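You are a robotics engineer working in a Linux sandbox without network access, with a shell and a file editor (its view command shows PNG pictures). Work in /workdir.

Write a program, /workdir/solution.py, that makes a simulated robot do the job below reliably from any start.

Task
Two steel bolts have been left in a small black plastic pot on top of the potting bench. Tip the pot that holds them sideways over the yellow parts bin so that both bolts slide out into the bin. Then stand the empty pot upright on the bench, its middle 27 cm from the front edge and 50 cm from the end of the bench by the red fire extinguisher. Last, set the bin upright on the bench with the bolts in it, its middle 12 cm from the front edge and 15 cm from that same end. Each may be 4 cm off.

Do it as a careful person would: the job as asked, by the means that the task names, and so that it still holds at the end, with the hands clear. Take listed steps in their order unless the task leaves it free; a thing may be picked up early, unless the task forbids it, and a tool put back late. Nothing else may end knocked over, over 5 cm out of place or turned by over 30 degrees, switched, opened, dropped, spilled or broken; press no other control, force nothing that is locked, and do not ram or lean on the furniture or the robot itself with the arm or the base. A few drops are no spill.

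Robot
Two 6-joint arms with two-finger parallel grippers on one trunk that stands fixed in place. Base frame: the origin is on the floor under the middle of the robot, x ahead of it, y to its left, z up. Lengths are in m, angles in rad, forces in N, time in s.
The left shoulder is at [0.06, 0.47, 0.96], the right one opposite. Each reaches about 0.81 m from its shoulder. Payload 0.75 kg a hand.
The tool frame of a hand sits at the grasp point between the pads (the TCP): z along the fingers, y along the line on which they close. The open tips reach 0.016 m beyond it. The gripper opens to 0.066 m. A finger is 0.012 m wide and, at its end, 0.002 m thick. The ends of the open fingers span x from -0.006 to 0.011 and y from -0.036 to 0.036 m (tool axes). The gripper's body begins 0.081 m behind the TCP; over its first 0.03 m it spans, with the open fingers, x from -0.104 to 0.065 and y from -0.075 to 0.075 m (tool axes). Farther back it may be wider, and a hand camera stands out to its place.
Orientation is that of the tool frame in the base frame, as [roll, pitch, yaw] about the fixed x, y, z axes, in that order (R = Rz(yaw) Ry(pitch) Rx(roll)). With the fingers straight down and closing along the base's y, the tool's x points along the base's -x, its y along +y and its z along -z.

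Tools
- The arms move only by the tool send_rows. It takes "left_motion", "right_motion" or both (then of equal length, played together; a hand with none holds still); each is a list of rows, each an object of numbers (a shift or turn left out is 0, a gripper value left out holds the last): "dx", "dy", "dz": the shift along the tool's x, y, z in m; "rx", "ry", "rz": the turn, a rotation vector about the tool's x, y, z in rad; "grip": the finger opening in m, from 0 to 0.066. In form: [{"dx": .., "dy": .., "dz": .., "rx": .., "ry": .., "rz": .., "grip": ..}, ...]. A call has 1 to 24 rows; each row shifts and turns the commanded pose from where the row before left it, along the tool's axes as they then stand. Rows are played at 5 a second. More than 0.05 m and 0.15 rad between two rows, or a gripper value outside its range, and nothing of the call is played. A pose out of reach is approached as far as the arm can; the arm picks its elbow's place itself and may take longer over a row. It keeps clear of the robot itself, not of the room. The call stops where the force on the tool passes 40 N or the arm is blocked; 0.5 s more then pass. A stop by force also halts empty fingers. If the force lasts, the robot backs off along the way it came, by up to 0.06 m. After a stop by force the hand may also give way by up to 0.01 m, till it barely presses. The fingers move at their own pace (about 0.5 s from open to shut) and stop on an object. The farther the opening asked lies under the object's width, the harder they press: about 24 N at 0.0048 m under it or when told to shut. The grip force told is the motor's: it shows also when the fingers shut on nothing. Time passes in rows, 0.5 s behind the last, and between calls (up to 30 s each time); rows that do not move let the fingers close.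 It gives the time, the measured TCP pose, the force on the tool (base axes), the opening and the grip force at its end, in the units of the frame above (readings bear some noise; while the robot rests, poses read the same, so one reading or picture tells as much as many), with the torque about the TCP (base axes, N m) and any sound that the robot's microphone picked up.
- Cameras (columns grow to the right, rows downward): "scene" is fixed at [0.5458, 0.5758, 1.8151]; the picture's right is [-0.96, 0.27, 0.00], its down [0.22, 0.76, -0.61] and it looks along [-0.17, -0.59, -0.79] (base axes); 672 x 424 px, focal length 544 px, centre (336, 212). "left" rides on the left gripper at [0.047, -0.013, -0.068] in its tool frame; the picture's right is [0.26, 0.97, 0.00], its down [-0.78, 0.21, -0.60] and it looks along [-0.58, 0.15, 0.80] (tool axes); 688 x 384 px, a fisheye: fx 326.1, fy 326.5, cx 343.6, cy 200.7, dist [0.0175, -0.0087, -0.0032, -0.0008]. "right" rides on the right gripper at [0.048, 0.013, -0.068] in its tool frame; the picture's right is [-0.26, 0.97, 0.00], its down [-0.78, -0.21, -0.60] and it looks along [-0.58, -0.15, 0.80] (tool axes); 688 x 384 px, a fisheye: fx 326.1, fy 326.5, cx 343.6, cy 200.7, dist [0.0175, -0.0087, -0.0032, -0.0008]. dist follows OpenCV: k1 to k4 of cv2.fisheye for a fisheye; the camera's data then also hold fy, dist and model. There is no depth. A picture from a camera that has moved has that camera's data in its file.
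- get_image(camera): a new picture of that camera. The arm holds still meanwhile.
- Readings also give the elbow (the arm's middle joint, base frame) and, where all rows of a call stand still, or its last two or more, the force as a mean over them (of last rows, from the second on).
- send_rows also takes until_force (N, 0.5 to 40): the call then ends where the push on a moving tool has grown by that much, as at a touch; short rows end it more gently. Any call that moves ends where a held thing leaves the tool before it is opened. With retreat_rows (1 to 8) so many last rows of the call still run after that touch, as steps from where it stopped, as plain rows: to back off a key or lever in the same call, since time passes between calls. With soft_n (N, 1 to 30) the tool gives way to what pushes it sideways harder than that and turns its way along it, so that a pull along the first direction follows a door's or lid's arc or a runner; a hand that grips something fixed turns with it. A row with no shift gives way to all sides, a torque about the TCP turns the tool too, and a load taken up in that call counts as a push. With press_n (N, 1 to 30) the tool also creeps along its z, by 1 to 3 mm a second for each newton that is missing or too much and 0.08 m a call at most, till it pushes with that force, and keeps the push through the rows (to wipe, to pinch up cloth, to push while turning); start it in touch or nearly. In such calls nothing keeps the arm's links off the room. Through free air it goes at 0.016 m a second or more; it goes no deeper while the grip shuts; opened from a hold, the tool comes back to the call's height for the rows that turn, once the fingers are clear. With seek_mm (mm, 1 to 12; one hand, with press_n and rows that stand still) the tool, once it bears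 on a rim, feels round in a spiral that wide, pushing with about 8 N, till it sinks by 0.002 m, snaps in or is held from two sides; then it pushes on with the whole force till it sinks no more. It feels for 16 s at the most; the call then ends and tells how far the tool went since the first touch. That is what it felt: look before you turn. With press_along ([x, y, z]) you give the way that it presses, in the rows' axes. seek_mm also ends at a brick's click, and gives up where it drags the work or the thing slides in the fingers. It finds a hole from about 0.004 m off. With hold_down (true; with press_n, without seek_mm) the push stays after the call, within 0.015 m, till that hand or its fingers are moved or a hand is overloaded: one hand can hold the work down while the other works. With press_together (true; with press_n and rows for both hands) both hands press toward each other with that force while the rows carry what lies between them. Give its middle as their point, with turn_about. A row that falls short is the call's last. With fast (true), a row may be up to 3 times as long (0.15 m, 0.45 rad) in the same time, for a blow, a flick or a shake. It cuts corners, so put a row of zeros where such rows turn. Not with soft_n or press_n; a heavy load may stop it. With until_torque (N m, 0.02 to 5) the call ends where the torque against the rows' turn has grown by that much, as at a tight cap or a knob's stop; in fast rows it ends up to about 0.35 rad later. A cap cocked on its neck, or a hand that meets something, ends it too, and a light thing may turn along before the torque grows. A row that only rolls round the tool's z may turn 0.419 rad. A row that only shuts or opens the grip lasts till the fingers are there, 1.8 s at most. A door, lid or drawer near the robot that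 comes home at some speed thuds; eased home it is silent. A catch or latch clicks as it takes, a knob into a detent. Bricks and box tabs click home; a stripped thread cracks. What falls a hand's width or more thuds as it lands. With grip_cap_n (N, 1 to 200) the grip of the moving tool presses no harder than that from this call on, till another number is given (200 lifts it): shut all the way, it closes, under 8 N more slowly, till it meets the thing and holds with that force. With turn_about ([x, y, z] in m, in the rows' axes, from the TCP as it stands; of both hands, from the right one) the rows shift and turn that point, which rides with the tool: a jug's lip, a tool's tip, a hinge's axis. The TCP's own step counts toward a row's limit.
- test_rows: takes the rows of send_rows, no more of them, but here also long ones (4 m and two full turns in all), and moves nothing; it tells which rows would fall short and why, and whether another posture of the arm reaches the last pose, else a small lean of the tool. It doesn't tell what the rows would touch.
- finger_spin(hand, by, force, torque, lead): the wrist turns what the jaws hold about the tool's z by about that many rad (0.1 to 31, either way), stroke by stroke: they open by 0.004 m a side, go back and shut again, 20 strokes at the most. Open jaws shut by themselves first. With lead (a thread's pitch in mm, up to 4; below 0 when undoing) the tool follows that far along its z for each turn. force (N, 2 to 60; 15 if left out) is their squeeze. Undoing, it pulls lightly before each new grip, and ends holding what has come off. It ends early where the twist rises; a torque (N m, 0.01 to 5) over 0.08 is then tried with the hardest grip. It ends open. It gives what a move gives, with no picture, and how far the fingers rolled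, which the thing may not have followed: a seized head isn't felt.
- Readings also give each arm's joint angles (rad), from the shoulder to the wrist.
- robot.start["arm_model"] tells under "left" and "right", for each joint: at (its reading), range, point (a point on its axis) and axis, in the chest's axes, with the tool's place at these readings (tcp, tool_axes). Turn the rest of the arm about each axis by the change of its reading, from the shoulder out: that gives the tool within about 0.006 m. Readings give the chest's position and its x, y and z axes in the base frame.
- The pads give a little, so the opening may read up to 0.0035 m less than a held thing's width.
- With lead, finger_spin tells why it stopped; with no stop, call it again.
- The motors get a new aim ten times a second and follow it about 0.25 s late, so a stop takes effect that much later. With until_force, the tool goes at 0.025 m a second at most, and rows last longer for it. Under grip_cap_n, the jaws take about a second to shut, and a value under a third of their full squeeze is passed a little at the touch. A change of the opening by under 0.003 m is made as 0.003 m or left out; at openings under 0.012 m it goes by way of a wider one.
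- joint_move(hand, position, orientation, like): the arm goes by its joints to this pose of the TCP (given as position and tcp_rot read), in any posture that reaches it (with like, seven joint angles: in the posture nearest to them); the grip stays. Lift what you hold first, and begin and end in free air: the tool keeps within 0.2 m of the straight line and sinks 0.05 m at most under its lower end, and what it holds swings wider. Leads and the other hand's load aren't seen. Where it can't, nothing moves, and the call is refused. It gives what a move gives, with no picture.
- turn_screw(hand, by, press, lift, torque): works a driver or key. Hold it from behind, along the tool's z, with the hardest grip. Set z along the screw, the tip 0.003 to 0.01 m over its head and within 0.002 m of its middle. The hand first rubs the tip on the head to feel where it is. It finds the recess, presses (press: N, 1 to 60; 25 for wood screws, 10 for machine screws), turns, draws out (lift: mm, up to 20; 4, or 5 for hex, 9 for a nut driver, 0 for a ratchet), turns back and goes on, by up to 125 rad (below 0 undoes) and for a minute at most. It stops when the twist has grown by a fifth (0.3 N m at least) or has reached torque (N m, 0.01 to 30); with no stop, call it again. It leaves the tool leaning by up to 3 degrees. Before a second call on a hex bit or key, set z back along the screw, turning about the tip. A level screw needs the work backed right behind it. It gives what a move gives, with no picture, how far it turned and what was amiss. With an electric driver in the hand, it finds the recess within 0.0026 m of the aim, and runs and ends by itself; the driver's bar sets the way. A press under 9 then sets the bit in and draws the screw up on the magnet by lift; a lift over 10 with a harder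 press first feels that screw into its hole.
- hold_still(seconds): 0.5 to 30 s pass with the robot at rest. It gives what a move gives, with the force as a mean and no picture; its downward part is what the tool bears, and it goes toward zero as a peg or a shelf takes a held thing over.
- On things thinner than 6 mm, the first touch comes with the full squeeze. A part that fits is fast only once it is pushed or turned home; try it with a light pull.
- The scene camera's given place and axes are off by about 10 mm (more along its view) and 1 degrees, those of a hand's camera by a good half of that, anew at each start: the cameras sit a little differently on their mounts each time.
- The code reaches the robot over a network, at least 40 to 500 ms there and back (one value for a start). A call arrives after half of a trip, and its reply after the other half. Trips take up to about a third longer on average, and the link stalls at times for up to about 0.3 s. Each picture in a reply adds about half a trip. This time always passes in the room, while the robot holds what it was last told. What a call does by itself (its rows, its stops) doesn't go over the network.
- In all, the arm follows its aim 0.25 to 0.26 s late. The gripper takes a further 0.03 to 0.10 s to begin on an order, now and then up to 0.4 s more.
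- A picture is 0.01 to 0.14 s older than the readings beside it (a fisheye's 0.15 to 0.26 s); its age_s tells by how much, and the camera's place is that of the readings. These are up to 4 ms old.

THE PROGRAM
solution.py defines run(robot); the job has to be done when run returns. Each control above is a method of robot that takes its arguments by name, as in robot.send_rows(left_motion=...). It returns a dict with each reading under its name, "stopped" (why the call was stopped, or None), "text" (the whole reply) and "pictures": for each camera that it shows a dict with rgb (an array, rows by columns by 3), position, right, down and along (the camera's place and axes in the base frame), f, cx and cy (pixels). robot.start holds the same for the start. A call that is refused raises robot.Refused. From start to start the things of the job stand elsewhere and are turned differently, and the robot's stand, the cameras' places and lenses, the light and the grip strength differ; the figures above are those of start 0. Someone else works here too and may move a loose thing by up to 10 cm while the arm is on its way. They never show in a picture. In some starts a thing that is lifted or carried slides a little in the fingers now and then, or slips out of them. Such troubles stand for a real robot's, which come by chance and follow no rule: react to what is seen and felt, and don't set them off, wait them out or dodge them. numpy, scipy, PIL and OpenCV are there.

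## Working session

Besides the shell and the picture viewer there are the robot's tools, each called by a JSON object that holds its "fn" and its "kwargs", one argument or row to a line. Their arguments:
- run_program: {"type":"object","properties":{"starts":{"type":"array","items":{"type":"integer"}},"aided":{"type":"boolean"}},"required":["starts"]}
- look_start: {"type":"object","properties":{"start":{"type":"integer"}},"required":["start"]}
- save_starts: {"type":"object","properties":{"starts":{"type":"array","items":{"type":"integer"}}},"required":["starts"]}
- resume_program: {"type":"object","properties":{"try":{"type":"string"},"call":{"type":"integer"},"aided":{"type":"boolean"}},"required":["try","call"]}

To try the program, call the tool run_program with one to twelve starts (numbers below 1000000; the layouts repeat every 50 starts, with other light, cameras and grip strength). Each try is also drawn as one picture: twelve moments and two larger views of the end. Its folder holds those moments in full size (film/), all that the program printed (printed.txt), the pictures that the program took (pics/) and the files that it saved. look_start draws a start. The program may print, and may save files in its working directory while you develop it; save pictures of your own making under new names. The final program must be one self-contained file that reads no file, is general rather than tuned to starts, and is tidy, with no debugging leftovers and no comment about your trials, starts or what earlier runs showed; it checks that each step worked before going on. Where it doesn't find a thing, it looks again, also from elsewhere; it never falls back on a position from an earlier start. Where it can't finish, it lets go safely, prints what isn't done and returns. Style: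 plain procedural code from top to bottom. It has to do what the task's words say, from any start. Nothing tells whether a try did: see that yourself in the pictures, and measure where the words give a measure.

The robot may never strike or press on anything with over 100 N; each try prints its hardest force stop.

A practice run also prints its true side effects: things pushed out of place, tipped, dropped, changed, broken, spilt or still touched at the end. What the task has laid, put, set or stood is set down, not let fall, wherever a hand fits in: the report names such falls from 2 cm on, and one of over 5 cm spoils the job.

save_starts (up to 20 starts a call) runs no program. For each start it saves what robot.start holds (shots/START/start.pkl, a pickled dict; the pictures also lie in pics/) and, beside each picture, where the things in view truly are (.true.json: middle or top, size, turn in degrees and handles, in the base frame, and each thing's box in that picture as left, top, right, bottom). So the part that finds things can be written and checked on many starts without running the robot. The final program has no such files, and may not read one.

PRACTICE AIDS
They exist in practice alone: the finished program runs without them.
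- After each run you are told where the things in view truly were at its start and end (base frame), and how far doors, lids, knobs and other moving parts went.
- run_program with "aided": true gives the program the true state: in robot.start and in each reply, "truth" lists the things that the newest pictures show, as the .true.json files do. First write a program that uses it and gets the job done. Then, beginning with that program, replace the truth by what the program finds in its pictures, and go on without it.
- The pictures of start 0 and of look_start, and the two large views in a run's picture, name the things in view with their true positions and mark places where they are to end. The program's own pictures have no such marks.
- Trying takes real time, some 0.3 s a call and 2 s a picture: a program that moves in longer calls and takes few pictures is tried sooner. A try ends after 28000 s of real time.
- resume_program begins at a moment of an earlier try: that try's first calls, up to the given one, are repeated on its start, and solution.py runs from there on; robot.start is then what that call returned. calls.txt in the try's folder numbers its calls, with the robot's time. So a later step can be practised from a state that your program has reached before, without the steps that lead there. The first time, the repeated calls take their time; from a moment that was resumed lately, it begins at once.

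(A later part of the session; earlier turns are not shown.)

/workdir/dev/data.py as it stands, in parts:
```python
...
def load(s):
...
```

{"fn": "run_program", "kwargs": {
  "starts": [4,1,2,8,21,28,29,30,32,33,34,35],
  "aided": true
}}

```text
start 4: the program ran to its end; ended at 174 s after 90 calls; force stops 0; side effects: none; picture: runs/016_start4/film.png
truly, at the start (base frame, m): nursery pot middle [0.384, 0.153, 0.926], turned 0.0 degrees; parts bin middle [0.383, -0.07, 0.917], turned -13.0 degrees; medium hex bolt middle [0.383, 0.156, 0.893], turned 26.0 degrees; medium hex bolt middle [0.388, 0.161, 0.902], turned -24.0 degrees; potting bench top top [0.58, 0.67, 0.88], turned 0.0 degrees; measuring jug middle [0.39, 0.55, 0.952], turned -90.0 degrees; funnel middle [0.55, 0.39, 0.942], turned 0.0 degrees; clay pot middle [0.38, 0.75, 0.927], turned 0.0 degrees; plant food cap middle [0.67, 0.53, 1.038], turned -90.0 degrees; plant food bottle middle [0.67, 0.53, 0.955], turned -90.0 degrees
truly, at the end (base frame, m): nursery pot middle [0.537, 0.101, 0.927], turned 15.0 degrees; parts bin middle [0.381, -0.253, 0.917], turned -10.0 degrees; medium hex bolt middle [0.413, -0.267, 0.892], turned 88.0 degrees; medium hex bolt middle [0.388, -0.195, 0.889], turned -143.0 degrees; measuring jug middle [0.39, 0.55, 0.952], turned -90.0 degrees; funnel middle [0.55, 0.39, 0.942], turned 0.0 degrees
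Done: both bolts are in the bin, and the pot and the bin stand at their places
corner [ 0.257 -0.402] tips 1 bolts {'bin': 2, 'pot': 0}

start 1: the program ran to its end; ended at 181 s after 88 calls; force stops 0; side effects: none; picture: runs/016_start1/film.png
truly, at the start (base frame, m): nursery pot middle [0.462, 0.253, 0.926], turned 0.0 degrees; parts bin middle [0.49, 0.042, 0.917], turned -127.0 degrees; medium hex bolt middle [0.461, 0.256, 0.893], turned 26.0 degrees; medium hex bolt middle [0.466, 0.261, 0.902], turned -24.0 degrees; potting bench top top [0.63, 0.72, 0.88], turned 0.0 degrees
truly, at the end (base frame, m): nursery pot middle [0.593, 0.151, 0.927], turned -10.0 degrees; parts bin middle [0.437, -0.202, 0.917], turned -119.0 degrees; medium hex bolt middle [0.402, -0.154, 0.888], turned 150.0 degrees; medium hex bolt middle [0.382, -0.184, 0.889], turned -13.0 degrees; potting bench top top [0.63, 0.72, 0.88], turned 0.0 degrees; measuring jug middle [0.44, 0.6, 0.952], turned -90.0 degrees; funnel middle [0.6, 0.44, 0.942], turned 0.0 degrees; clay pot middle [0.43, 0.8, 0.927], turned 0.0 degrees
Done: both bolts are in the bin, and the pot and the bin stand at their places
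corner [ 0.323 -0.35 ] tips 1 bolts {'bin': 2, 'pot': 0}

start 2: the program ran to its end; ended at 153 s after 85 calls; force stops 0; side effects: none; picture: runs/016_start2/film.png
truly, at the start (base frame, m): nursery pot middle [0.412, 0.132, 0.926], turned 0.0 degrees; parts bin middle [0.421, -0.037, 0.917], turned 4.0 degrees; medium hex bolt middle [0.411, 0.135, 0.893], turned 26.0 degrees; medium hex bolt middle [0.416, 0.14, 0.902], turned -24.0 degrees; potting bench top top [0.58, 0.67, 0.88], turned 0.0 degrees; measuring jug middle [0.39, 0.55, 0.952], turned -90.0 degrees; funnel middle [0.55, 0.39, 0.942], turned 0.0 degrees; clay pot middle [0.38, 0.75, 0.927], turned 0.0 degrees; plant food cap middle [0.67, 0.53, 1.038], turned -90.0 degrees; plant food bottle middle [0.67, 0.53, 0.955], turned -90.0 degrees
truly, at the end (base frame, m): nursery pot middle [0.526, 0.098, 0.927], turned -1.0 degrees; parts bin middle [0.372, -0.244, 0.917], turned 12.0 degrees; medium hex bolt middle [0.367, -0.209, 0.89], turned -93.0 degrees; medium hex bolt middle [0.385, -0.234, 0.889], turned -113.0 degrees; measuring jug middle [0.39, 0.55, 0.952], turned -90.0 degrees; funnel middle [0.55, 0.39, 0.942], turned 0.0 degrees; clay pot middle [0.38, 0.75, 0.927], turned 0.0 degrees
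Done: both bolts are in the bin, and the pot and the bin stand at their places
corner [ 0.257 -0.395] tips 1 bolts {'bin': 2, 'pot': 0}

start 8: the program ran to its end; ended at 186 s after 101 calls; force stops 0; side effects: none; picture: runs/016_start8/film.png
truly, at the start (base frame, m): nursery pot middle [0.493, 0.153, 0.926], turned 0.0 degrees; parts bin middle [0.499, -0.031, 0.917], turned -139.0 degrees; medium hex bolt middle [0.492, 0.156, 0.893], turned 26.0 degrees; medium hex bolt middle [0.497, 0.161, 0.902], turned -24.0 degrees; potting bench top top [0.63, 0.67, 0.88], turned 0.0 degrees; measuring jug middle [0.44, 0.55, 0.952], turned -90.0 degrees; funnel middle [0.6, 0.39, 0.942], turned 0.0 degrees; clay pot middle [0.43, 0.75, 0.927], turned 0.0 degrees; plant food cap middle [0.72, 0.53, 1.038], turned -90.0 degrees
truly, at the end (base frame, m): nursery pot middle [0.588, 0.113, 0.927], turned -8.0 degrees; parts bin middle [0.44, -0.234, 0.917], turned -162.0 degrees; medium hex bolt middle [0.397, -0.196, 0.889], turned -51.0 degrees; medium hex bolt middle [0.431, -0.183, 0.889], turned -104.0 degrees; funnel middle [0.6, 0.39, 0.942], turned 0.0 degrees
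Done: both bolts are in the bin, and the pot and the bin stand at their places
corner [ 0.306 -0.391] tips 1 bolts {'bin': 2, 'pot': 0}

start 21: the program ran to its end; ended at 153 s after 84 calls; force stops 0; side effects: none; picture: runs/016_start21/film.png
truly, at the start (base frame, m): nursery pot middle [0.37, 0.203, 0.926], turned 0.0 degrees; parts bin middle [0.354, -0.056, 0.917], turned 176.0 degrees; medium hex bolt middle [0.369, 0.206, 0.893], turned 26.0 degrees; medium hex bolt middle [0.374, 0.211, 0.902], turned -24.0 degrees; potting bench top top [0.58, 0.72, 0.88], turned 0.0 degrees; measuring jug middle [0.39, 0.6, 0.952], turned -90.0 degrees; funnel middle [0.55, 0.44, 0.942], turned 0.0 degrees; plant food cap middle [0.67, 0.58, 1.038], turned -90.0 degrees; clay pot middle [0.38, 0.8, 0.927], turned 0.0 degrees; plant food bottle middle [0.67, 0.58, 0.955], turned -90.0 degrees
truly, at the end (base frame, m): nursery pot middle [0.539, 0.157, 0.927], turned 21.0 degrees; parts bin middle [0.393, -0.194, 0.917], turned 167.0 degrees; medium hex bolt middle [0.369, -0.149, 0.892], turned 84.0 degrees; medium hex bolt middle [0.418, -0.189, 0.892], turned 99.0 degrees; measuring jug middle [0.39, 0.6, 0.952], turned -90.0 degrees; funnel middle [0.55, 0.44, 0.942], turned 0.0 degrees
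Done: both bolts are in the bin, and the pot and the bin stand at their places
corner [ 0.266 -0.356] tips 1 bolts {'bin': 2, 'pot': 0}

start 28: the program ran to its end; ended at 200 s after 110 calls; force stops 0; side effects: carrot seed packet was pushed out of place; lettuce seed packet was pushed out of place; picture: runs/016_start28/film.png
truly, at the start (base frame, m): nursery pot middle [0.462, 0.119, 0.926], turned 0.0 degrees; parts bin middle [0.491, -0.071, 0.917], turned -135.0 degrees; medium hex bolt middle [0.461, 0.122, 0.893], turned 26.0 degrees; medium hex bolt middle [0.466, 0.127, 0.902], turned -24.0 degrees; potting bench top top [0.63, 0.67, 0.88], turned 0.0 degrees; measuring jug middle [0.44, 0.55, 0.952], turned -90.0 degrees; clay pot middle [0.43, 0.75, 0.927], turned 0.0 degrees; funnel middle [0.6, 0.39, 0.942], turned 0.0 degrees; plant food cap middle [0.72, 0.53, 1.038], turned -90.0 degrees
truly, at the end (base frame, m): nursery pot middle [0.584, 0.091, 0.927], turned -14.0 degrees; parts bin middle [0.705, 0.031, 0.917], turned 179.0 degrees; medium hex bolt middle [0.72, -0.029, 0.89], turned -128.0 degrees; medium hex bolt middle [0.698, 0.044, 0.889], turned -5.0 degrees; funnel middle [0.6, 0.39, 0.942], turned 0.0 degrees
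Setback: the pot isn't where it was
Giving up: no hand can get a hold on the bin
Not done: set the bin at its place
corner [ 0.313 -0.405] tips 1 bolts {'bin': 2, 'pot': 0}

start 29: the program ran to its end; ended at 149 s after 82 calls; force stops 0; side effects: none; picture: runs/016_start29/film.png
truly, at the start (base frame, m): nursery pot middle [0.462, 0.237, 0.926], turned 0.0 degrees; parts bin middle [0.493, -0.022, 0.917], turned -39.0 degrees; medium hex bolt middle [0.461, 0.24, 0.893], turned 26.0 degrees; medium hex bolt middle [0.466, 0.245, 0.902], turned -24.0 degrees
truly, at the end (base frame, m): nursery pot middle [0.583, 0.153, 0.927], turned 12.0 degrees; parts bin middle [0.432, -0.182, 0.917], turned -31.0 degrees; medium hex bolt middle [0.439, -0.209, 0.89], turned 163.0 degrees; medium hex bolt middle [0.36, -0.214, 0.911], turned 118.0 degrees
Done: both bolts are in the bin, and the pot and the bin stand at their places
corner [ 0.307 -0.34 ] tips 1 bolts {'bin': 2, 'pot': 0}

start 30: the program ran to its end; ended at 214 s after 109 calls; force stops 0; side effects: none; picture: runs/016_start30/film.png
truly, at the start (base frame, m): nursery pot middle [0.452, 0.203, 0.926], turned 0.0 degrees; parts bin middle [0.441, -0.058, 0.917], turned 171.0 degrees; medium hex bolt middle [0.451, 0.206, 0.893], turned 26.0 degrees; medium hex bolt middle [0.456, 0.211, 0.902], turned -24.0 degrees; potting bench top top [0.68, 0.72, 0.88], turned 0.0 degrees; measuring jug middle [0.49, 0.6, 0.952], turned -90.0 degrees; funnel middle [0.65, 0.44, 0.942], turned 0.0 degrees; clay pot middle [0.48, 0.8, 0.927], turned 0.0 degrees
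truly, at the end (base frame, m): nursery pot middle [0.646, 0.146, 0.927], turned 6.0 degrees; parts bin middle [0.493, -0.205, 0.917], turned 166.0 degrees; medium hex bolt middle [0.448, -0.219, 0.91], turned -180.0 degrees; medium hex bolt middle [0.459, -0.247, 0.889], turned 39.0 degrees; funnel middle [0.65, 0.44, 0.942], turned 0.0 degrees
  [66 t=127.2] do_step>move_bin>set_down>follow stopped in row 2 (right hand): the held thing left the tool; the comma
Setback: stopped in row 2 (right hand): the held thing left the tool; the commanded pose is now the measured one
Done: both bolts are in the bin, and the pot and the bin stand at their places
corner [ 0.369 -0.357] tips 1 bolts {'bin': 2, 'pot': 0}

start 32: the program ran to its end; ended at 234 s after 125 calls; force stops 0; side effects: none; picture: runs/016_start32/film.png
truly, at the start (base frame, m): nursery pot middle [0.412, 0.298, 0.926], turned 0.0 degrees; parts bin middle [0.412, 0.028, 0.917], turned 19.0 degrees; medium hex bolt middle [0.411, 0.301, 0.893], turned 26.0 degrees; medium hex bolt middle [0.416, 0.306, 0.902], turned -24.0 degrees
truly, at the end (base frame, m): nursery pot middle [0.556, 0.203, 0.927], turned -96.0 degrees; parts bin middle [0.4, -0.143, 0.917], turned 16.0 degrees; medium hex bolt middle [0.362, -0.087, 0.889], turned -139.0 degrees; medium hex bolt middle [0.399, -0.103, 0.892], turned -57.0 degrees
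  [25 t=46.5] do_step>move_pot>lift>follow stopped in row 7 (left hand): the held thing left the tool; the comman
Setback: stopped in row 7 (left hand): the held thing left the tool; the commanded pose is now the measured one
Done: both bolts are in the bin, and the pot and the bin stand at their places
corner [ 0.269 -0.299] tips 1 bolts {'bin': 2, 'pot': 0}

start 33: the program ran to its end; ended at 208 s after 94 calls; force stops 0; side effects: none; picture: runs/016_start33/film.png
truly, at the start (base frame, m): nursery pot middle [0.428, 0.153, 0.926], turned 0.0 degrees; parts bin middle [0.425, -0.044, 0.917], turned 177.0 degrees; medium hex bolt middle [0.427, 0.156, 0.893], turned 26.0 degrees; medium hex bolt middle [0.432, 0.161, 0.902], turned -24.0 degrees; potting bench top top [0.63, 0.67, 0.88], turned 0.0 degrees; measuring jug middle [0.44, 0.55, 0.952], turned -90.0 degrees; clay pot middle [0.43, 0.75, 0.927], turned 0.0 degrees; funnel middle [0.6, 0.39, 0.942], turned 0.0 degrees; plant food cap middle [0.72, 0.53, 1.038], turned -90.0 degrees
truly, at the end (base frame, m): nursery pot middle [0.588, 0.091, 0.927], turned -3.0 degrees; parts bin middle [0.433, -0.251, 0.917], turned 177.0 degrees; medium hex bolt middle [0.391, -0.283, 0.889], turned 96.0 degrees; medium hex bolt middle [0.408, -0.29, 0.89], turned 102.0 degrees; potting bench top top [0.63, 0.67, 0.88], turned 0.0 degrees; measuring jug middle [0.44, 0.55, 0.952], turned -90.0 degrees; funnel middle [0.6, 0.39, 0.942], turned 0.0 degrees; plant food cap middle [0.72, 0.53, 1.038], turned -90.0 degrees
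Not confirmed: the pot is empty, but only 1 of the 2 bolts can be seen in the bin
corner [ 0.313 -0.402] tips 1 bolts {'bin': 1, 'pot': 0}

start 34: the program ran to its end; ended at 170 s after 92 calls; force stops 0; side effects: none; picture: runs/016_start34/film.png
truly, at the start (base frame, m): nursery pot middle [0.367, 0.153, 0.926], turned 0.0 degrees; parts bin middle [0.342, -0.109, 0.917], turned -134.0 degrees; medium hex bolt middle [0.366, 0.156, 0.893], turned 26.0 degrees; medium hex bolt middle [0.371, 0.161, 0.902], turned -24.0 degrees; potting bench top top [0.58, 0.67, 0.88], turned 0.0 degrees; measuring jug middle [0.39, 0.55, 0.952], turned -90.0 degrees; funnel middle [0.55, 0.39, 0.942], turned 0.0 degrees; clay pot middle [0.38, 0.75, 0.927], turned 0.0 degrees; plant food cap middle [0.67, 0.53, 1.038], turned -90.0 degrees; plant food bottle middle [0.67, 0.53, 0.955], turned -90.0 degrees
truly, at the end (base frame, m): nursery pot middle [0.543, 0.089, 0.927], turned 14.0 degrees; parts bin middle [0.387, -0.248, 0.917], turned -137.0 degrees; medium hex bolt middle [0.357, -0.245, 0.888], turned -130.0 degrees; medium hex bolt middle [0.445, -0.283, 0.889], turned -160.0 degrees; funnel middle [0.55, 0.39, 0.942], turned 0.0 degrees; plant food bottle middle [0.67, 0.53, 0.955], turned -90.0 degrees
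Done: both bolts are in the bin, and the pot and the bin stand at their places
corner [ 0.27  -0.406] tips 1 bolts {'bin': 2, 'pot': 0}

start 35: the program ran to its end; ended at 187 s after 92 calls; force stops 0; side effects: none; picture: runs/016_start35/film.png
truly, at the start (base frame, m): nursery pot middle [0.462, 0.175, 0.926], turned 0.0 degrees; parts bin middle [0.468, -0.082, 0.917], turned 96.0 degrees; medium hex bolt middle [0.461, 0.178, 0.893], turned 26.0 degrees; medium hex bolt middle [0.466, 0.183, 0.902], turned -24.0 degrees; potting bench top top [0.63, 0.72, 0.88], turned 0.0 degrees; measuring jug middle [0.44, 0.6, 0.952], turned -90.0 degrees; funnel middle [0.6, 0.44, 0.942], turned 0.0 degrees; clay pot middle [0.43, 0.8, 0.927], turned 0.0 degrees; plant food cap middle [0.72, 0.58, 1.038], turned -90.0 degrees
truly, at the end (base frame, m): nursery pot middle [0.587, 0.156, 0.927], turned 12.0 degrees; parts bin middle [0.439, -0.2, 0.917], turned 93.0 degrees; medium hex bolt middle [0.482, -0.175, 0.892], turned -93.0 degrees; medium hex bolt middle [0.419, -0.222, 0.89], turned 158.0 degrees; measuring jug middle [0.44, 0.6, 0.952], turned -90.0 degrees; funnel middle [0.6, 0.44, 0.942], turned 0.0 degrees
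Done: both bolts are in the bin, and the pot and the bin stand at their places
corner [ 0.317 -0.352] tips 1 bolts {'bin': 2, 'pot': 0}
```

View /workdir/runs/016_start28/film.png

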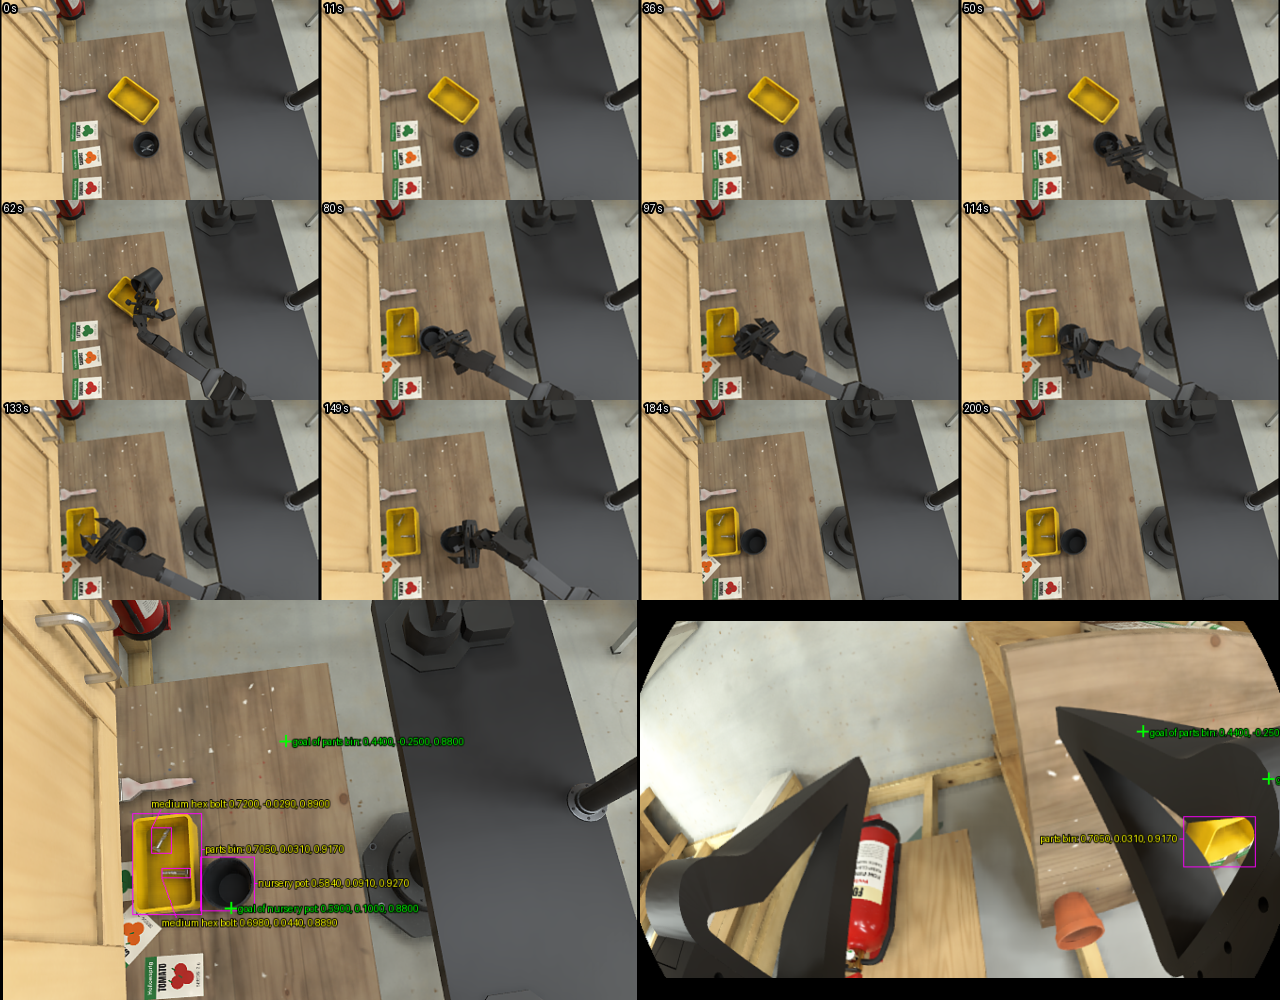

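```bash
cd /workdir/dev; cat > tr.py <<'E'
import sys,pickle,numpy as np
exec(open('/workdir/dev/p0_head.py').read())
np.set_printoptions(precision=3,suppress=True,linewidth=220)
log=pickle.load(open(f'/workdir/runs/{sys.argv[1]}/log.pkl','rb'));a,b=int(sys.argv[2]),int(sys.argv[3])
for e in log[a:b]:
    s=''
    for x in e['truth'] or []:
        if x['name'] in('nursery pot','parts bin'): s+=f" {x['name'][-3:]} {np.array(x['centre'])} y{x['yaw']:.0f} t{x['tilt']:.0f}"
    h='right' if 'right_motion' in e['kw'] else 'left'
    r=e['reading']
    print(e['n'],r['clock'],'>'.join(e['stack'][-4:])[-38:],list(e['kw'].values())[:1],h[0],np.array(r[h+'_position']),'w',r[h+'_gripper_width'],'F',np.array(r[h+'_contact_force']).round(0),s)
E
python tr.py 016_start28 0 115
```

```text
0 0.0  [] l [0.3   0.47  1.158] w 0.066 F [-0.  1. -1.]  pot [0.462 0.119 0.926] y0 t0 bin [ 0.491 -0.071  0.917] y-135 t0
1 0.0 work>overview>snap>snap ['scene'] l [0.3   0.47  1.158] w 0.066 F [-0.  1. -1.]  pot [0.462 0.119 0.926] y0 t0 bin [ 0.491 -0.071  0.917] y-135 t0
2 5.6 look_down>call_up>travel>follow [15] r [ 0.338 -0.426  1.032] w 0.066 F [ 2. -1.  7.]  pot [0.462 0.119 0.926] y0 t0 bin [ 0.491 -0.071  0.917] y-135 t0
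3 5.6 measure_corner>look_down>snap>snap ['right'] l [0.3   0.47  1.158] w 0.066 F [-1. -0. -0.]  pot [0.462 0.119 0.926] y0 t0 bin [ 0.491 -0.071  0.917] y-135 t0
4 7.5 park>travel>rise>follow [1] r [ 0.337 -0.426  1.045] w 0.066 F [-4.  2. -7.]  pot [0.462 0.119 0.926] y0 t0 bin [ 0.491 -0.071  0.917] y-135 t0
5 11.1 overview>park>travel>follow [15] r [ 0.303 -0.471  1.154] w 0.066 F [ -1.  -1. -10.]  pot [0.462 0.119 0.926] y0 t0 bin [ 0.491 -0.071  0.917] y-135 t0
6 11.1 take_stock>overview>snap>snap ['scene'] l [0.3   0.47  1.158] w 0.066 F [-1.  0. -2.]  pot [0.462 0.119 0.926] y0 t0 bin [ 0.491 -0.071  0.917] y-135 t0
7 18.3 look_down>call_up>travel>follow [24] r [ 0.479 -0.125  1.091] w 0.066 F [-16. -18. -12.]  pot [0.462 0.119 0.926] y0 t0 bin [ 0.491 -0.071  0.917] y-135 t0
8 19.1 look_down>call_up>travel>follow [1] r [ 0.475 -0.105  1.085] w 0.066 F [-16. -18. -11.]  pot [0.462 0.119 0.926] y0 t0 bin [ 0.491 -0.071  0.917] y-135 t0
9 19.1 measure_thing>look_down>snap>snap ['right'] l [0.3   0.47  1.158] w 0.066 F [-0. -0. -2.]  pot [0.462 0.119 0.926] y0 t0 bin [ 0.491 -0.071  0.917] y-135 t0
10 28.4 call_up>park>travel>follow [24] r [ 0.319 -0.463  1.16 ] w 0.066 F [11.  3.  8.]  pot [0.462 0.119 0.926] y0 t0 bin [ 0.491 -0.071  0.917] y-135 t0
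11 29.2 call_up>park>travel>follow [1] r [ 0.305 -0.469  1.159] w 0.066 F [10.  0.  8.]  pot [0.462 0.119 0.926] y0 t0 bin [ 0.491 -0.071  0.917] y-135 t0
12 32.3 look_down>call_up>travel>follow [13] l [0.46  0.107 1.084] w 0.066 F [-21.  15. -11.]  pot [0.462 0.119 0.926] y0 t0 bin [ 0.491 -0.071  0.917] y-135 t0
13 32.3 measure_thing>look_down>snap>snap ['left'] l [0.46  0.107 1.084] w 0.066 F [-21.  15. -11.]  pot [0.462 0.119 0.926] y0 t0 bin [ 0.491 -0.071  0.917] y-135 t0
14 36.3 overview>park>travel>follow [13] l [0.305 0.467 1.158] w 0.066 F [12. -1.  8.]  pot [0.462 0.119 0.926] y0 t0 bin [ 0.491 -0.071  0.917] y-135 t0
15 36.3 take_stock>overview>snap>snap ['scene'] l [0.305 0.467 1.158] w 0.066 F [12. -1.  8.]  pot [0.462 0.119 0.926] y0 t0 bin [ 0.491 -0.071  0.917] y-135 t0
16 43.3 take>call_up>travel>follow [16] l [0.41  0.102 1.083] w 0.066 F [-10.   8.  -4.]  pot [0.462 0.119 0.926] y0 t0 bin [ 0.491 -0.071  0.917] y-135 t0
17 43.3 take>sight>snap>snap ['left'] l [0.41  0.102 1.083] w 0.066 F [-10.   8.  -4.]  pot [0.462 0.119 0.926] y0 t0 bin [ 0.491 -0.071  0.917] y-135 t0
18 45.5 do_step>move_pot>take>follow [4] l [0.412 0.101 1.028] w 0.066 F [ 2. -2.  6.]  pot [0.462 0.119 0.926] y0 t0 bin [ 0.491 -0.071  0.917] y-135 t0
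19 45.5 take>sight>snap>snap ['left'] l [0.412 0.101 1.028] w 0.066 F [ 2. -2.  6.]  pot [0.462 0.119 0.926] y0 t0 bin [ 0.491 -0.071  0.917] y-135 t0
20 47.3 do_step>move_pot>take>follow [2] l [0.415 0.11  0.99 ] w 0.066 F [ 2. -2.  7.]  pot [0.462 0.119 0.926] y0 t0 bin [ 0.491 -0.071  0.917] y-135 t0
21 48.1 move_pot>take>home_in>follow [1] l [0.415 0.11  0.986] w 0.066 F [ 3. -2.  7.]  pot [0.462 0.119 0.926] y0 t0 bin [ 0.491 -0.071  0.917] y-135 t0
22 48.1 take>sight>snap>snap ['left'] l [0.415 0.11  0.986] w 0.066 F [ 3. -2.  7.]  pot [0.462 0.119 0.926] y0 t0 bin [ 0.491 -0.071  0.917] y-135 t0
23 49.8 do_step>move_pot>take>follow [1] l [0.417 0.111 0.967] w 0.066 F [ 3. -1.  6.]  pot [0.462 0.119 0.926] y0 t0 bin [ 0.491 -0.071  0.917] y-135 t0
24 50.9 move_pot>take>set_grip>follow [1] l [0.418 0.112 0.966] w 0.0078 F [ 0. -0.  6.]  pot [0.458 0.12  0.929] y3 t4 bin [ 0.491 -0.071  0.917] y-135 t0
25 52.9 do_step>move_pot>lift>follow [7] l [0.419 0.111 1.061] w 0.0071 F [  1.   1. -10.]  pot [0.458 0.12  1.02 ] y4 t2 bin [ 0.491 -0.071  0.917] y-135 t0
26 53.9 move_pot>lift>home_in>follow [2] l [0.419 0.112 1.07 ] w 0.0071 F [  1.   0. -10.]  pot [0.457 0.12  1.029] y4 t2 bin [ 0.491 -0.071  0.917] y-135 t0
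27 53.9 tip_pot>check_hold>snap>snap ['left'] l [0.419 0.112 1.07 ] w 0.0071 F [  1.   0. -10.]  pot [0.457 0.12  1.029] y4 t2 bin [ 0.491 -0.071  0.917] y-135 t0
28 53.9 tip_pot>check_bin_stays>snap>snap ['scene'] l [0.419 0.112 1.07 ] w 0.0071 F [  1.   0. -10.]  pot [0.457 0.12  1.03 ] y4 t2 bin [ 0.491 -0.071  0.917] y-135 t0
29 58.4 do_step>move_pot>tip_pot>follow [10] l [ 0.427 -0.099  1.087] w 0.0071 F [-20.  21.  -6.]  pot [ 0.417 -0.113  1.024] y9 t62 bin [ 0.491 -0.071  0.917] y-135 t0
30 58.4 tip_pot>check_bin_stays>snap>snap ['scene'] l [ 0.427 -0.099  1.087] w 0.0071 F [-20.  21.  -6.]  pot [ 0.417 -0.113  1.025] y10 t62 bin [ 0.491 -0.071  0.917] y-135 t0
31 60.8 do_step>move_pot>tip_pot>follow [5] l [ 0.445 -0.089  1.091] w 0.0071 F [ 6. -7.  5.]  pot [ 0.425 -0.113  1.034] y-10 t77 bin [ 0.491 -0.071  0.917] y-135 t0
32 61.8 move_pot>tip_pot>home_in>follow [2] l [ 0.444 -0.087  1.078] w 0.0071 F [ 5. -6.  5.]  pot [ 0.423 -0.112  1.021] y-11 t77 bin [ 0.491 -0.071  0.917] y-135 t0
33 61.8 tip_pot>check_bin_stays>snap>snap ['scene'] l [ 0.444 -0.087  1.078] w 0.0071 F [ 5. -6.  5.]  pot [ 0.423 -0.112  1.021] y-11 t77 bin [ 0.491 -0.071  0.917] y-135 t0
34 67.8 do_step>move_pot>tip_pot>follow [23] l [ 0.496 -0.042  1.104] w 0.0071 F [-23.  15.   2.]  pot [ 0.45  -0.083  1.08 ] y-115 t122 bin [ 0.494 -0.071  0.917] y-135 t0
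35 69.3 work>do_step>move_pot>tip_pot [1.0] l [ 0.496 -0.041  1.105] w 0.0071 F [-21.  14.   2.]  pot [ 0.45  -0.083  1.081] y-115 t122 bin [ 0.494 -0.071  0.917] y-135 t0
36 71.7 do_step>move_pot>tip_pot>follow [9] l [ 0.431 -0.101  1.05 ] w 0.0071 F [-4.  4. -8.]  pot [ 0.418 -0.114  0.988] y11 t63 bin [ 0.494 -0.071  0.917] y-135 t0
37 74.3 do_step>move_pot>stand_pot>follow [10] l [0.553 0.06  1.05 ] w 0.0068 F [ 26. -20.   6.]  pot [0.586 0.079 1.008] y19 t5 bin [0.663 0.043 0.917] y-174 t0
38 74.3 stand_pot>check_hold>snap>snap ['left'] l [0.553 0.06  1.05 ] w 0.0068 F [ 26. -20.   6.]  pot [0.586 0.08  1.009] y19 t5 bin [0.663 0.043 0.917] y-174 t0
39 76.0 do_step>move_pot>stand_pot>follow [1] l [0.552 0.064 1.053] w 0.0065 F [ 26. -19.   8.]  pot [0.588 0.082 1.014] y14 t4 bin [0.663 0.043 0.917] y-174 t0
40 77.3 do_step>move_pot>stand_pot>follow [4] l [0.549 0.066 1.021] w 0.0071 F [ 11. -10.  21.]  pot [0.597 0.076 0.997] y6 t19 bin [0.673 0.036 0.917] y-177 t0
41 78.5 move_pot>stand_pot>home_in>follow [3] l [0.548 0.07  0.984] w 0.0031 F [ 3. -3.  5.]  pot [0.596 0.072 0.952] y0 t16 bin [0.705 0.031 0.917] y179 t0
42 79.5 move_pot>stand_pot>home_in>follow [2] l [0.546 0.074 0.972] w 0.0027 F [-18.  12.  -5.]  pot [0.592 0.077 0.939] y1 t13 bin [0.705 0.031 0.917] y179 t0
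43 80.7 move_pot>stand_pot>set_down>follow [3] l [0.547 0.073 0.973] w 0.0027 F [ 4. -2.  6.]  pot [0.594 0.076 0.94 ] y1 t14 bin [0.705 0.031 0.917] y179 t0
44 81.9 move_pot>stand_pot>set_down>follow [3] l [0.547 0.073 0.966] w 0.0027 F [ 4. -2.  7.]  pot [0.594 0.076 0.933] y1 t14 bin [0.705 0.031 0.917] y179 t0
45 83.1 move_pot>stand_pot>set_down>follow [3] l [0.549 0.072 0.965] w 0.0027 F [ 3. -3. 11.]  pot [0.596 0.074 0.933] y1 t15 bin [0.705 0.031 0.917] y179 t0
46 84.2 move_pot>stand_pot>set_down>follow [3] l [0.548 0.072 0.965] w 0.0027 F [-12.   8.  -1.]  pot [0.596 0.074 0.934] y0 t15 bin [0.705 0.031 0.917] y179 t0
47 85.2 set_down>release>set_grip>follow [1] l [0.548 0.073 0.965] w 0.0394 F [-5.  2.  2.]  pot [0.6  0.07 0.93] y-8 t7 bin [0.705 0.031 0.917] y179 t0
48 86.8 stand_pot>set_down>release>follow [5] l [0.548 0.073 1.014] w 0.0394 F [-10.   6.  -8.]  pot [0.592 0.072 0.927] y-13 t0 bin [0.705 0.031 0.917] y179 t0
49 87.6 park>travel>rise>follow [1] l [0.549 0.073 1.032] w 0.0394 F [-11.   9.  -8.]  pot [0.592 0.072 0.927] y-13 t0 bin [0.705 0.031 0.917] y179 t0
50 91.4 overview>park>travel>follow [16] l [0.305 0.469 1.158] w 0.0656 F [11. -1.  9.]  pot [0.592 0.072 0.927] y-13 t0 bin [0.705 0.031 0.917] y179 t0
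51 91.4 take_stock>overview>snap>snap ['scene'] l [0.305 0.469 1.158] w 0.0656 F [11. -1.  9.]  pot [0.592 0.072 0.927] y-13 t0 bin [0.705 0.031 0.917] y179 t0
52 96.9 look_down>call_up>travel>follow [18] l [0.581 0.062 1.083] w 0.0656 F [-25.  17. -10.]  pot [0.592 0.072 0.927] y-13 t0 bin [0.705 0.031 0.917] y179 t0
53 96.9 measure_thing>look_down>snap>snap ['left'] l [0.581 0.062 1.083] w 0.0656 F [-25.  17. -10.]  pot [0.592 0.072 0.927] y-13 t0 bin [0.705 0.031 0.917] y179 t0
54 99.3 look_down>call_up>travel>follow [3] l [0.641 0.061 1.085] w 0.0656 F [14. -8.  7.]  pot [0.592 0.072 0.927] y-13 t0 bin [0.705 0.031 0.917] y179 t0
55 99.3 measure_thing>look_down>snap>snap ['left'] l [0.641 0.061 1.085] w 0.0656 F [14. -8.  7.]  pot [0.592 0.072 0.927] y-13 t0 bin [0.705 0.031 0.917] y179 t0
56 106.8 overview>park>travel>follow [21] l [0.306 0.469 1.158] w 0.0656 F [12. -1.  8.]  pot [0.592 0.072 0.927] y-13 t0 bin [0.705 0.031 0.917] y179 t0
57 106.8 take_stock>overview>snap>snap ['scene'] l [0.306 0.469 1.158] w 0.0656 F [12. -1.  8.]  pot [0.592 0.072 0.927] y-13 t0 bin [0.705 0.031 0.917] y179 t0
58 113.7 take>call_up>travel>follow [24] l [0.594 0.149 1.092] w 0.0656 F [-20.  15. -10.]  pot [0.592 0.072 0.927] y-13 t0 bin [0.705 0.031 0.917] y179 t0
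59 114.7 take>call_up>travel>follow [2] l [0.598 0.109 1.081] w 0.0656 F [-21.  17.  -9.]  pot [0.592 0.072 0.927] y-13 t0 bin [0.705 0.031 0.917] y179 t0
60 114.7 take>sight>snap>snap ['left'] l [0.598 0.109 1.081] w 0.0656 F [-21.  17.  -9.]  pot [0.592 0.072 0.927] y-13 t0 bin [0.705 0.031 0.917] y179 t0
61 116.4 do_step>move_pot>take>follow [4] l [0.603 0.109 1.007] w 0.0656 F [ 17. -14.   5.]  pot [0.539 0.087 0.927] y-12 t0 bin [0.705 0.031 0.917] y179 t0
62 117.3 move_pot>take>home_in>follow [2] l [0.603 0.113 1.013] w 0.0656 F [-4.  2. -9.]  pot [0.508 0.095 0.927] y-12 t0 bin [0.705 0.031 0.917] y179 t0
63 118.3 move_pot>take>home_in>follow [2] l [0.603 0.113 1.027] w 0.0656 F [-5.  3. -9.]  pot [0.508 0.095 0.927] y-12 t0 bin [0.705 0.031 0.917] y179 t0
64 118.3 take>sight>snap>snap ['left'] l [0.603 0.113 1.027] w 0.0656 F [-5.  3. -9.]  pot [0.508 0.095 0.927] y-12 t0 bin [0.705 0.031 0.917] y179 t0
65 124.0 let_go>park>travel>follow [24] l [0.342 0.459 1.153] w 0.0656 F [12. -2.  9.]  pot [0.508 0.095 0.927] y-12 t0 bin [0.705 0.031 0.917] y179 t0
66 125.0 let_go>park>travel>follow [2] l [0.305 0.469 1.157] w 0.0656 F [11. -1. 10.]  pot [0.508 0.095 0.927] y-12 t0 bin [0.705 0.031 0.917] y179 t0
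67 125.0 take_stock>overview>snap>snap ['scene'] l [0.305 0.469 1.157] w 0.0656 F [11. -1. 10.]  pot [0.508 0.095 0.927] y-12 t0 bin [0.705 0.031 0.917] y179 t0
68 130.2 look_down>call_up>travel>follow [17] l [0.498 0.082 1.083] w 0.0656 F [-22.  17. -11.]  pot [0.508 0.095 0.927] y-12 t0 bin [0.705 0.031 0.917] y179 t0
69 130.2 measure_thing>look_down>snap>snap ['left'] l [0.498 0.082 1.083] w 0.0656 F [-22.  17. -11.]  pot [0.508 0.095 0.927] y-12 t0 bin [0.705 0.031 0.917] y179 t0
70 132.5 look_down>call_up>travel>follow [6] l [0.639 0.063 1.098] w 0.0656 F [ 4. -3.  8.]  pot [0.508 0.095 0.927] y-12 t0 bin [0.705 0.031 0.917] y179 t0
71 132.5 measure_thing>look_down>snap>snap ['left'] l [0.639 0.063 1.098] w 0.0656 F [ 4. -3.  8.]  pot [0.508 0.095 0.927] y-12 t0 bin [0.705 0.031 0.917] y179 t0
72 140.9 overview>park>travel>follow [21] l [0.305 0.468 1.158] w 0.0656 F [12. -2.  9.]  pot [0.508 0.095 0.927] y-12 t0 bin [0.705 0.031 0.917] y179 t0
73 140.9 take_stock>overview>snap>snap ['scene'] l [0.305 0.468 1.158] w 0.0656 F [12. -2.  9.]  pot [0.508 0.095 0.927] y-12 t0 bin [0.705 0.031 0.917] y179 t0
74 148.4 take>call_up>travel>follow [24] l [0.508 0.155 1.087] w 0.0656 F [-9.  9. -4.]  pot [0.508 0.095 0.927] y-12 t0 bin [0.705 0.031 0.917] y179 t0
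75 149.2 take>call_up>travel>follow [1] l [0.507 0.135 1.082] w 0.0656 F [-12.  13.  -6.]  pot [0.508 0.095 0.927] y-12 t0 bin [0.705 0.031 0.917] y179 t0
76 149.2 take>sight>snap>snap ['left'] l [0.507 0.135 1.082] w 0.0656 F [-12.  13.  -6.]  pot [0.508 0.095 0.927] y-12 t0 bin [0.705 0.031 0.917] y179 t0
77 150.9 do_step>move_pot>take>follow [4] l [0.51  0.135 1.027] w 0.0656 F [ 2. -2.  7.]  pot [0.508 0.095 0.927] y-12 t0 bin [0.705 0.031 0.917] y179 t0
78 150.9 take>sight>snap>snap ['left'] l [0.51  0.135 1.027] w 0.0656 F [ 2. -2.  7.]  pot [0.508 0.095 0.927] y-12 t0 bin [0.705 0.031 0.917] y179 t0
79 152.2 do_step>move_pot>take>follow [2] l [0.512 0.141 0.988] w 0.0656 F [ 2. -2.  6.]  pot [0.508 0.095 0.927] y-12 t0 bin [0.705 0.031 0.917] y179 t0
80 153.0 move_pot>take>home_in>follow [1] l [0.512 0.143 0.982] w 0.0656 F [ 2. -3.  7.]  pot [0.508 0.095 0.927] y-12 t0 bin [0.705 0.031 0.917] y179 t0
81 153.0 take>sight>snap>snap ['left'] l [0.512 0.143 0.982] w 0.0656 F [ 2. -3.  7.]  pot [0.508 0.095 0.927] y-12 t0 bin [0.705 0.031 0.917] y179 t0
82 154.1 do_step>move_pot>take>follow [1] l [0.513 0.144 0.964] w 0.0656 F [ 2. -3.  7.]  pot [0.508 0.095 0.927] y-12 t0 bin [0.705 0.031 0.917] y179 t0
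83 155.3 move_pot>take>set_grip>follow [1] l [0.513 0.144 0.964] w 0.0105 F [ 4. -6.  9.]  pot [0.506 0.099 0.927] y-15 t2 bin [0.705 0.031 0.917] y179 t0
84 157.3 do_step>move_pot>lift>follow [7] l [0.514 0.145 1.055] w 0.0082 F [ 0.  1. -9.]  pot [0.514 0.1   1.015] y-8 t4 bin [0.705 0.031 0.917] y179 t0
85 158.3 move_pot>lift>home_in>follow [2] l [0.514 0.144 1.069] w 0.0082 F [  0.   0. -10.]  pot [0.513 0.099 1.029] y-8 t4 bin [0.705 0.031 0.917] y179 t0
86 159.5 do_step>move_pot>stand_pot>follow [3] l [0.593 0.135 1.077] w 0.0082 F [-19.  15.  -9.]  pot [0.589 0.09  1.038] y-13 t4 bin [0.705 0.031 0.917] y179 t0
87 159.5 stand_pot>check_hold>snap>snap ['left'] l [0.593 0.135 1.077] w 0.0082 F [-19.  15.  -9.]  pot [0.589 0.089 1.038] y-13 t4 bin [0.705 0.031 0.917] y179 t0
88 161.2 do_step>move_pot>stand_pot>follow [1] l [0.594 0.131 1.08 ] w 0.0082 F [-25.  17. -12.]  pot [0.586 0.088 1.039] y-14 t4 bin [0.705 0.031 0.917] y179 t0
89 162.6 do_step>move_pot>stand_pot>follow [4] l [0.595 0.13  0.978] w 0.0082 F [ 19. -15.   2.]  pot [0.585 0.088 0.937] y-14 t6 bin [0.705 0.031 0.917] y179 t0
90 163.6 move_pot>stand_pot>home_in>follow [2] l [0.593 0.133 0.985] w 0.0082 F [-2.  1. -9.]  pot [0.584 0.091 0.944] y-14 t7 bin [0.705 0.031 0.917] y179 t0
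91 164.6 move_pot>stand_pot>home_in>follow [2] l [0.595 0.132 1.001] w 0.0082 F [-3.  2. -9.]  pot [0.585 0.09  0.959] y-14 t6 bin [0.705 0.031 0.917] y179 t0
92 165.8 move_pot>stand_pot>set_down>follow [3] l [0.596 0.131 1.   ] w 0.0082 F [ 21. -17.   5.]  pot [0.586 0.089 0.959] y-14 t6 bin [0.705 0.031 0.917] y179 t0
93 166.9 move_pot>stand_pot>set_down>follow [3] l [0.595 0.131 0.993] w 0.0082 F [ 20. -15.   4.]  pot [0.586 0.089 0.952] y-14 t6 bin [0.705 0.031 0.917] y179 t0
94 168.1 move_pot>stand_pot>set_down>follow [3] l [0.595 0.131 0.987] w 0.0082 F [ 20. -14.   4.]  pot [0.586 0.089 0.945] y-14 t6 bin [0.705 0.031 0.917] y179 t0
95 169.3 move_pot>stand_pot>set_down>follow [3] l [0.595 0.131 0.98 ] w 0.0082 F [ 18. -15.   4.]  pot [0.586 0.089 0.939] y-14 t5 bin [0.705 0.031 0.917] y179 t0
96 170.5 move_pot>stand_pot>set_down>follow [3] l [0.595 0.132 0.973] w 0.0082 F [ 16. -13.   3.]  pot [0.585 0.09  0.932] y-14 t5 bin [0.705 0.031 0.917] y179 t0
97 171.7 move_pot>stand_pot>set_down>follow [3] l [0.595 0.132 0.969] w 0.0082 F [ 18. -14.   6.]  pot [0.586 0.089 0.929] y-14 t4 bin [0.705 0.031 0.917] y179 t0
98 172.9 move_pot>stand_pot>set_down>follow [3] l [0.596 0.132 0.968] w 0.0082 F [ 17. -13.   7.]  pot [0.588 0.088 0.928] y-14 t3 bin [0.705 0.031 0.917] y179 t0
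99 174.0 move_pot>stand_pot>set_down>follow [3] l [0.595 0.133 0.968] w 0.0082 F [-6.  4. -4.]  pot [0.586 0.089 0.928] y-14 t3 bin [0.705 0.031 0.917] y179 t0
100 175.9 set_down>release>set_grip>follow [1] l [0.595 0.133 0.968] w 0.0401 F [-5.  4. -2.]  pot [0.584 0.091 0.927] y-14 t0 bin [0.705 0.031 0.917] y179 t0
101 177.4 stand_pot>set_down>release>follow [5] l [0.595 0.133 1.03 ] w 0.0401 F [-10.   7.  -9.]  pot [0.584 0.091 0.927] y-14 t0 bin [0.705 0.031 0.917] y179 t0
102 182.8 overview>park>travel>follow [24] l [0.339 0.459 1.153] w 0.066 F [14. -2.  9.]  pot [0.584 0.091 0.927] y-14 t0 bin [0.705 0.031 0.917] y179 t0
103 183.8 overview>park>travel>follow [2] l [0.305 0.469 1.157] w 0.066 F [12. -1. 10.]  pot [0.584 0.091 0.927] y-14 t0 bin [0.705 0.031 0.917] y179 t0
104 183.8 take_stock>overview>snap>snap ['scene'] l [0.305 0.469 1.157] w 0.066 F [12. -1. 10.]  pot [0.584 0.091 0.927] y-14 t0 bin [0.705 0.031 0.917] y179 t0
105 191.0 look_down>call_up>travel>follow [24] l [0.568 0.134 1.098] w 0.066 F [-18.  17. -10.]  pot [0.584 0.091 0.927] y-14 t0 bin [0.705 0.031 0.917] y179 t0
106 192.2 look_down>call_up>travel>follow [3] l [0.565 0.069 1.083] w 0.066 F [-17.  18.  -7.]  pot [0.584 0.091 0.927] y-14 t0 bin [0.705 0.031 0.917] y179 t0
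107 192.2 measure_thing>look_down>snap>snap ['left'] l [0.565 0.069 1.083] w 0.066 F [-17.  18.  -7.]  pot [0.584 0.091 0.927] y-14 t0 bin [0.705 0.031 0.917] y179 t0
108 198.2 overview>park>travel>follow [24] l [0.357 0.453 1.155] w 0.066 F [14. -2.  9.]  pot [0.584 0.091 0.927] y-14 t0 bin [0.705 0.031 0.917] y179 t0
109 199.4 overview>park>travel>follow [3] l [0.305 0.469 1.157] w 0.066 F [12. -0.  8.]  pot [0.584 0.091 0.927] y-14 t0 bin [0.705 0.031 0.917] y179 t0
110 199.4 take_stock>overview>snap>snap ['scene'] l [0.305 0.469 1.157] w 0.066 F [12. -0.  8.]  pot [0.584 0.091 0.927] y-14 t0 bin [0.705 0.031 0.917] y179 t0
```

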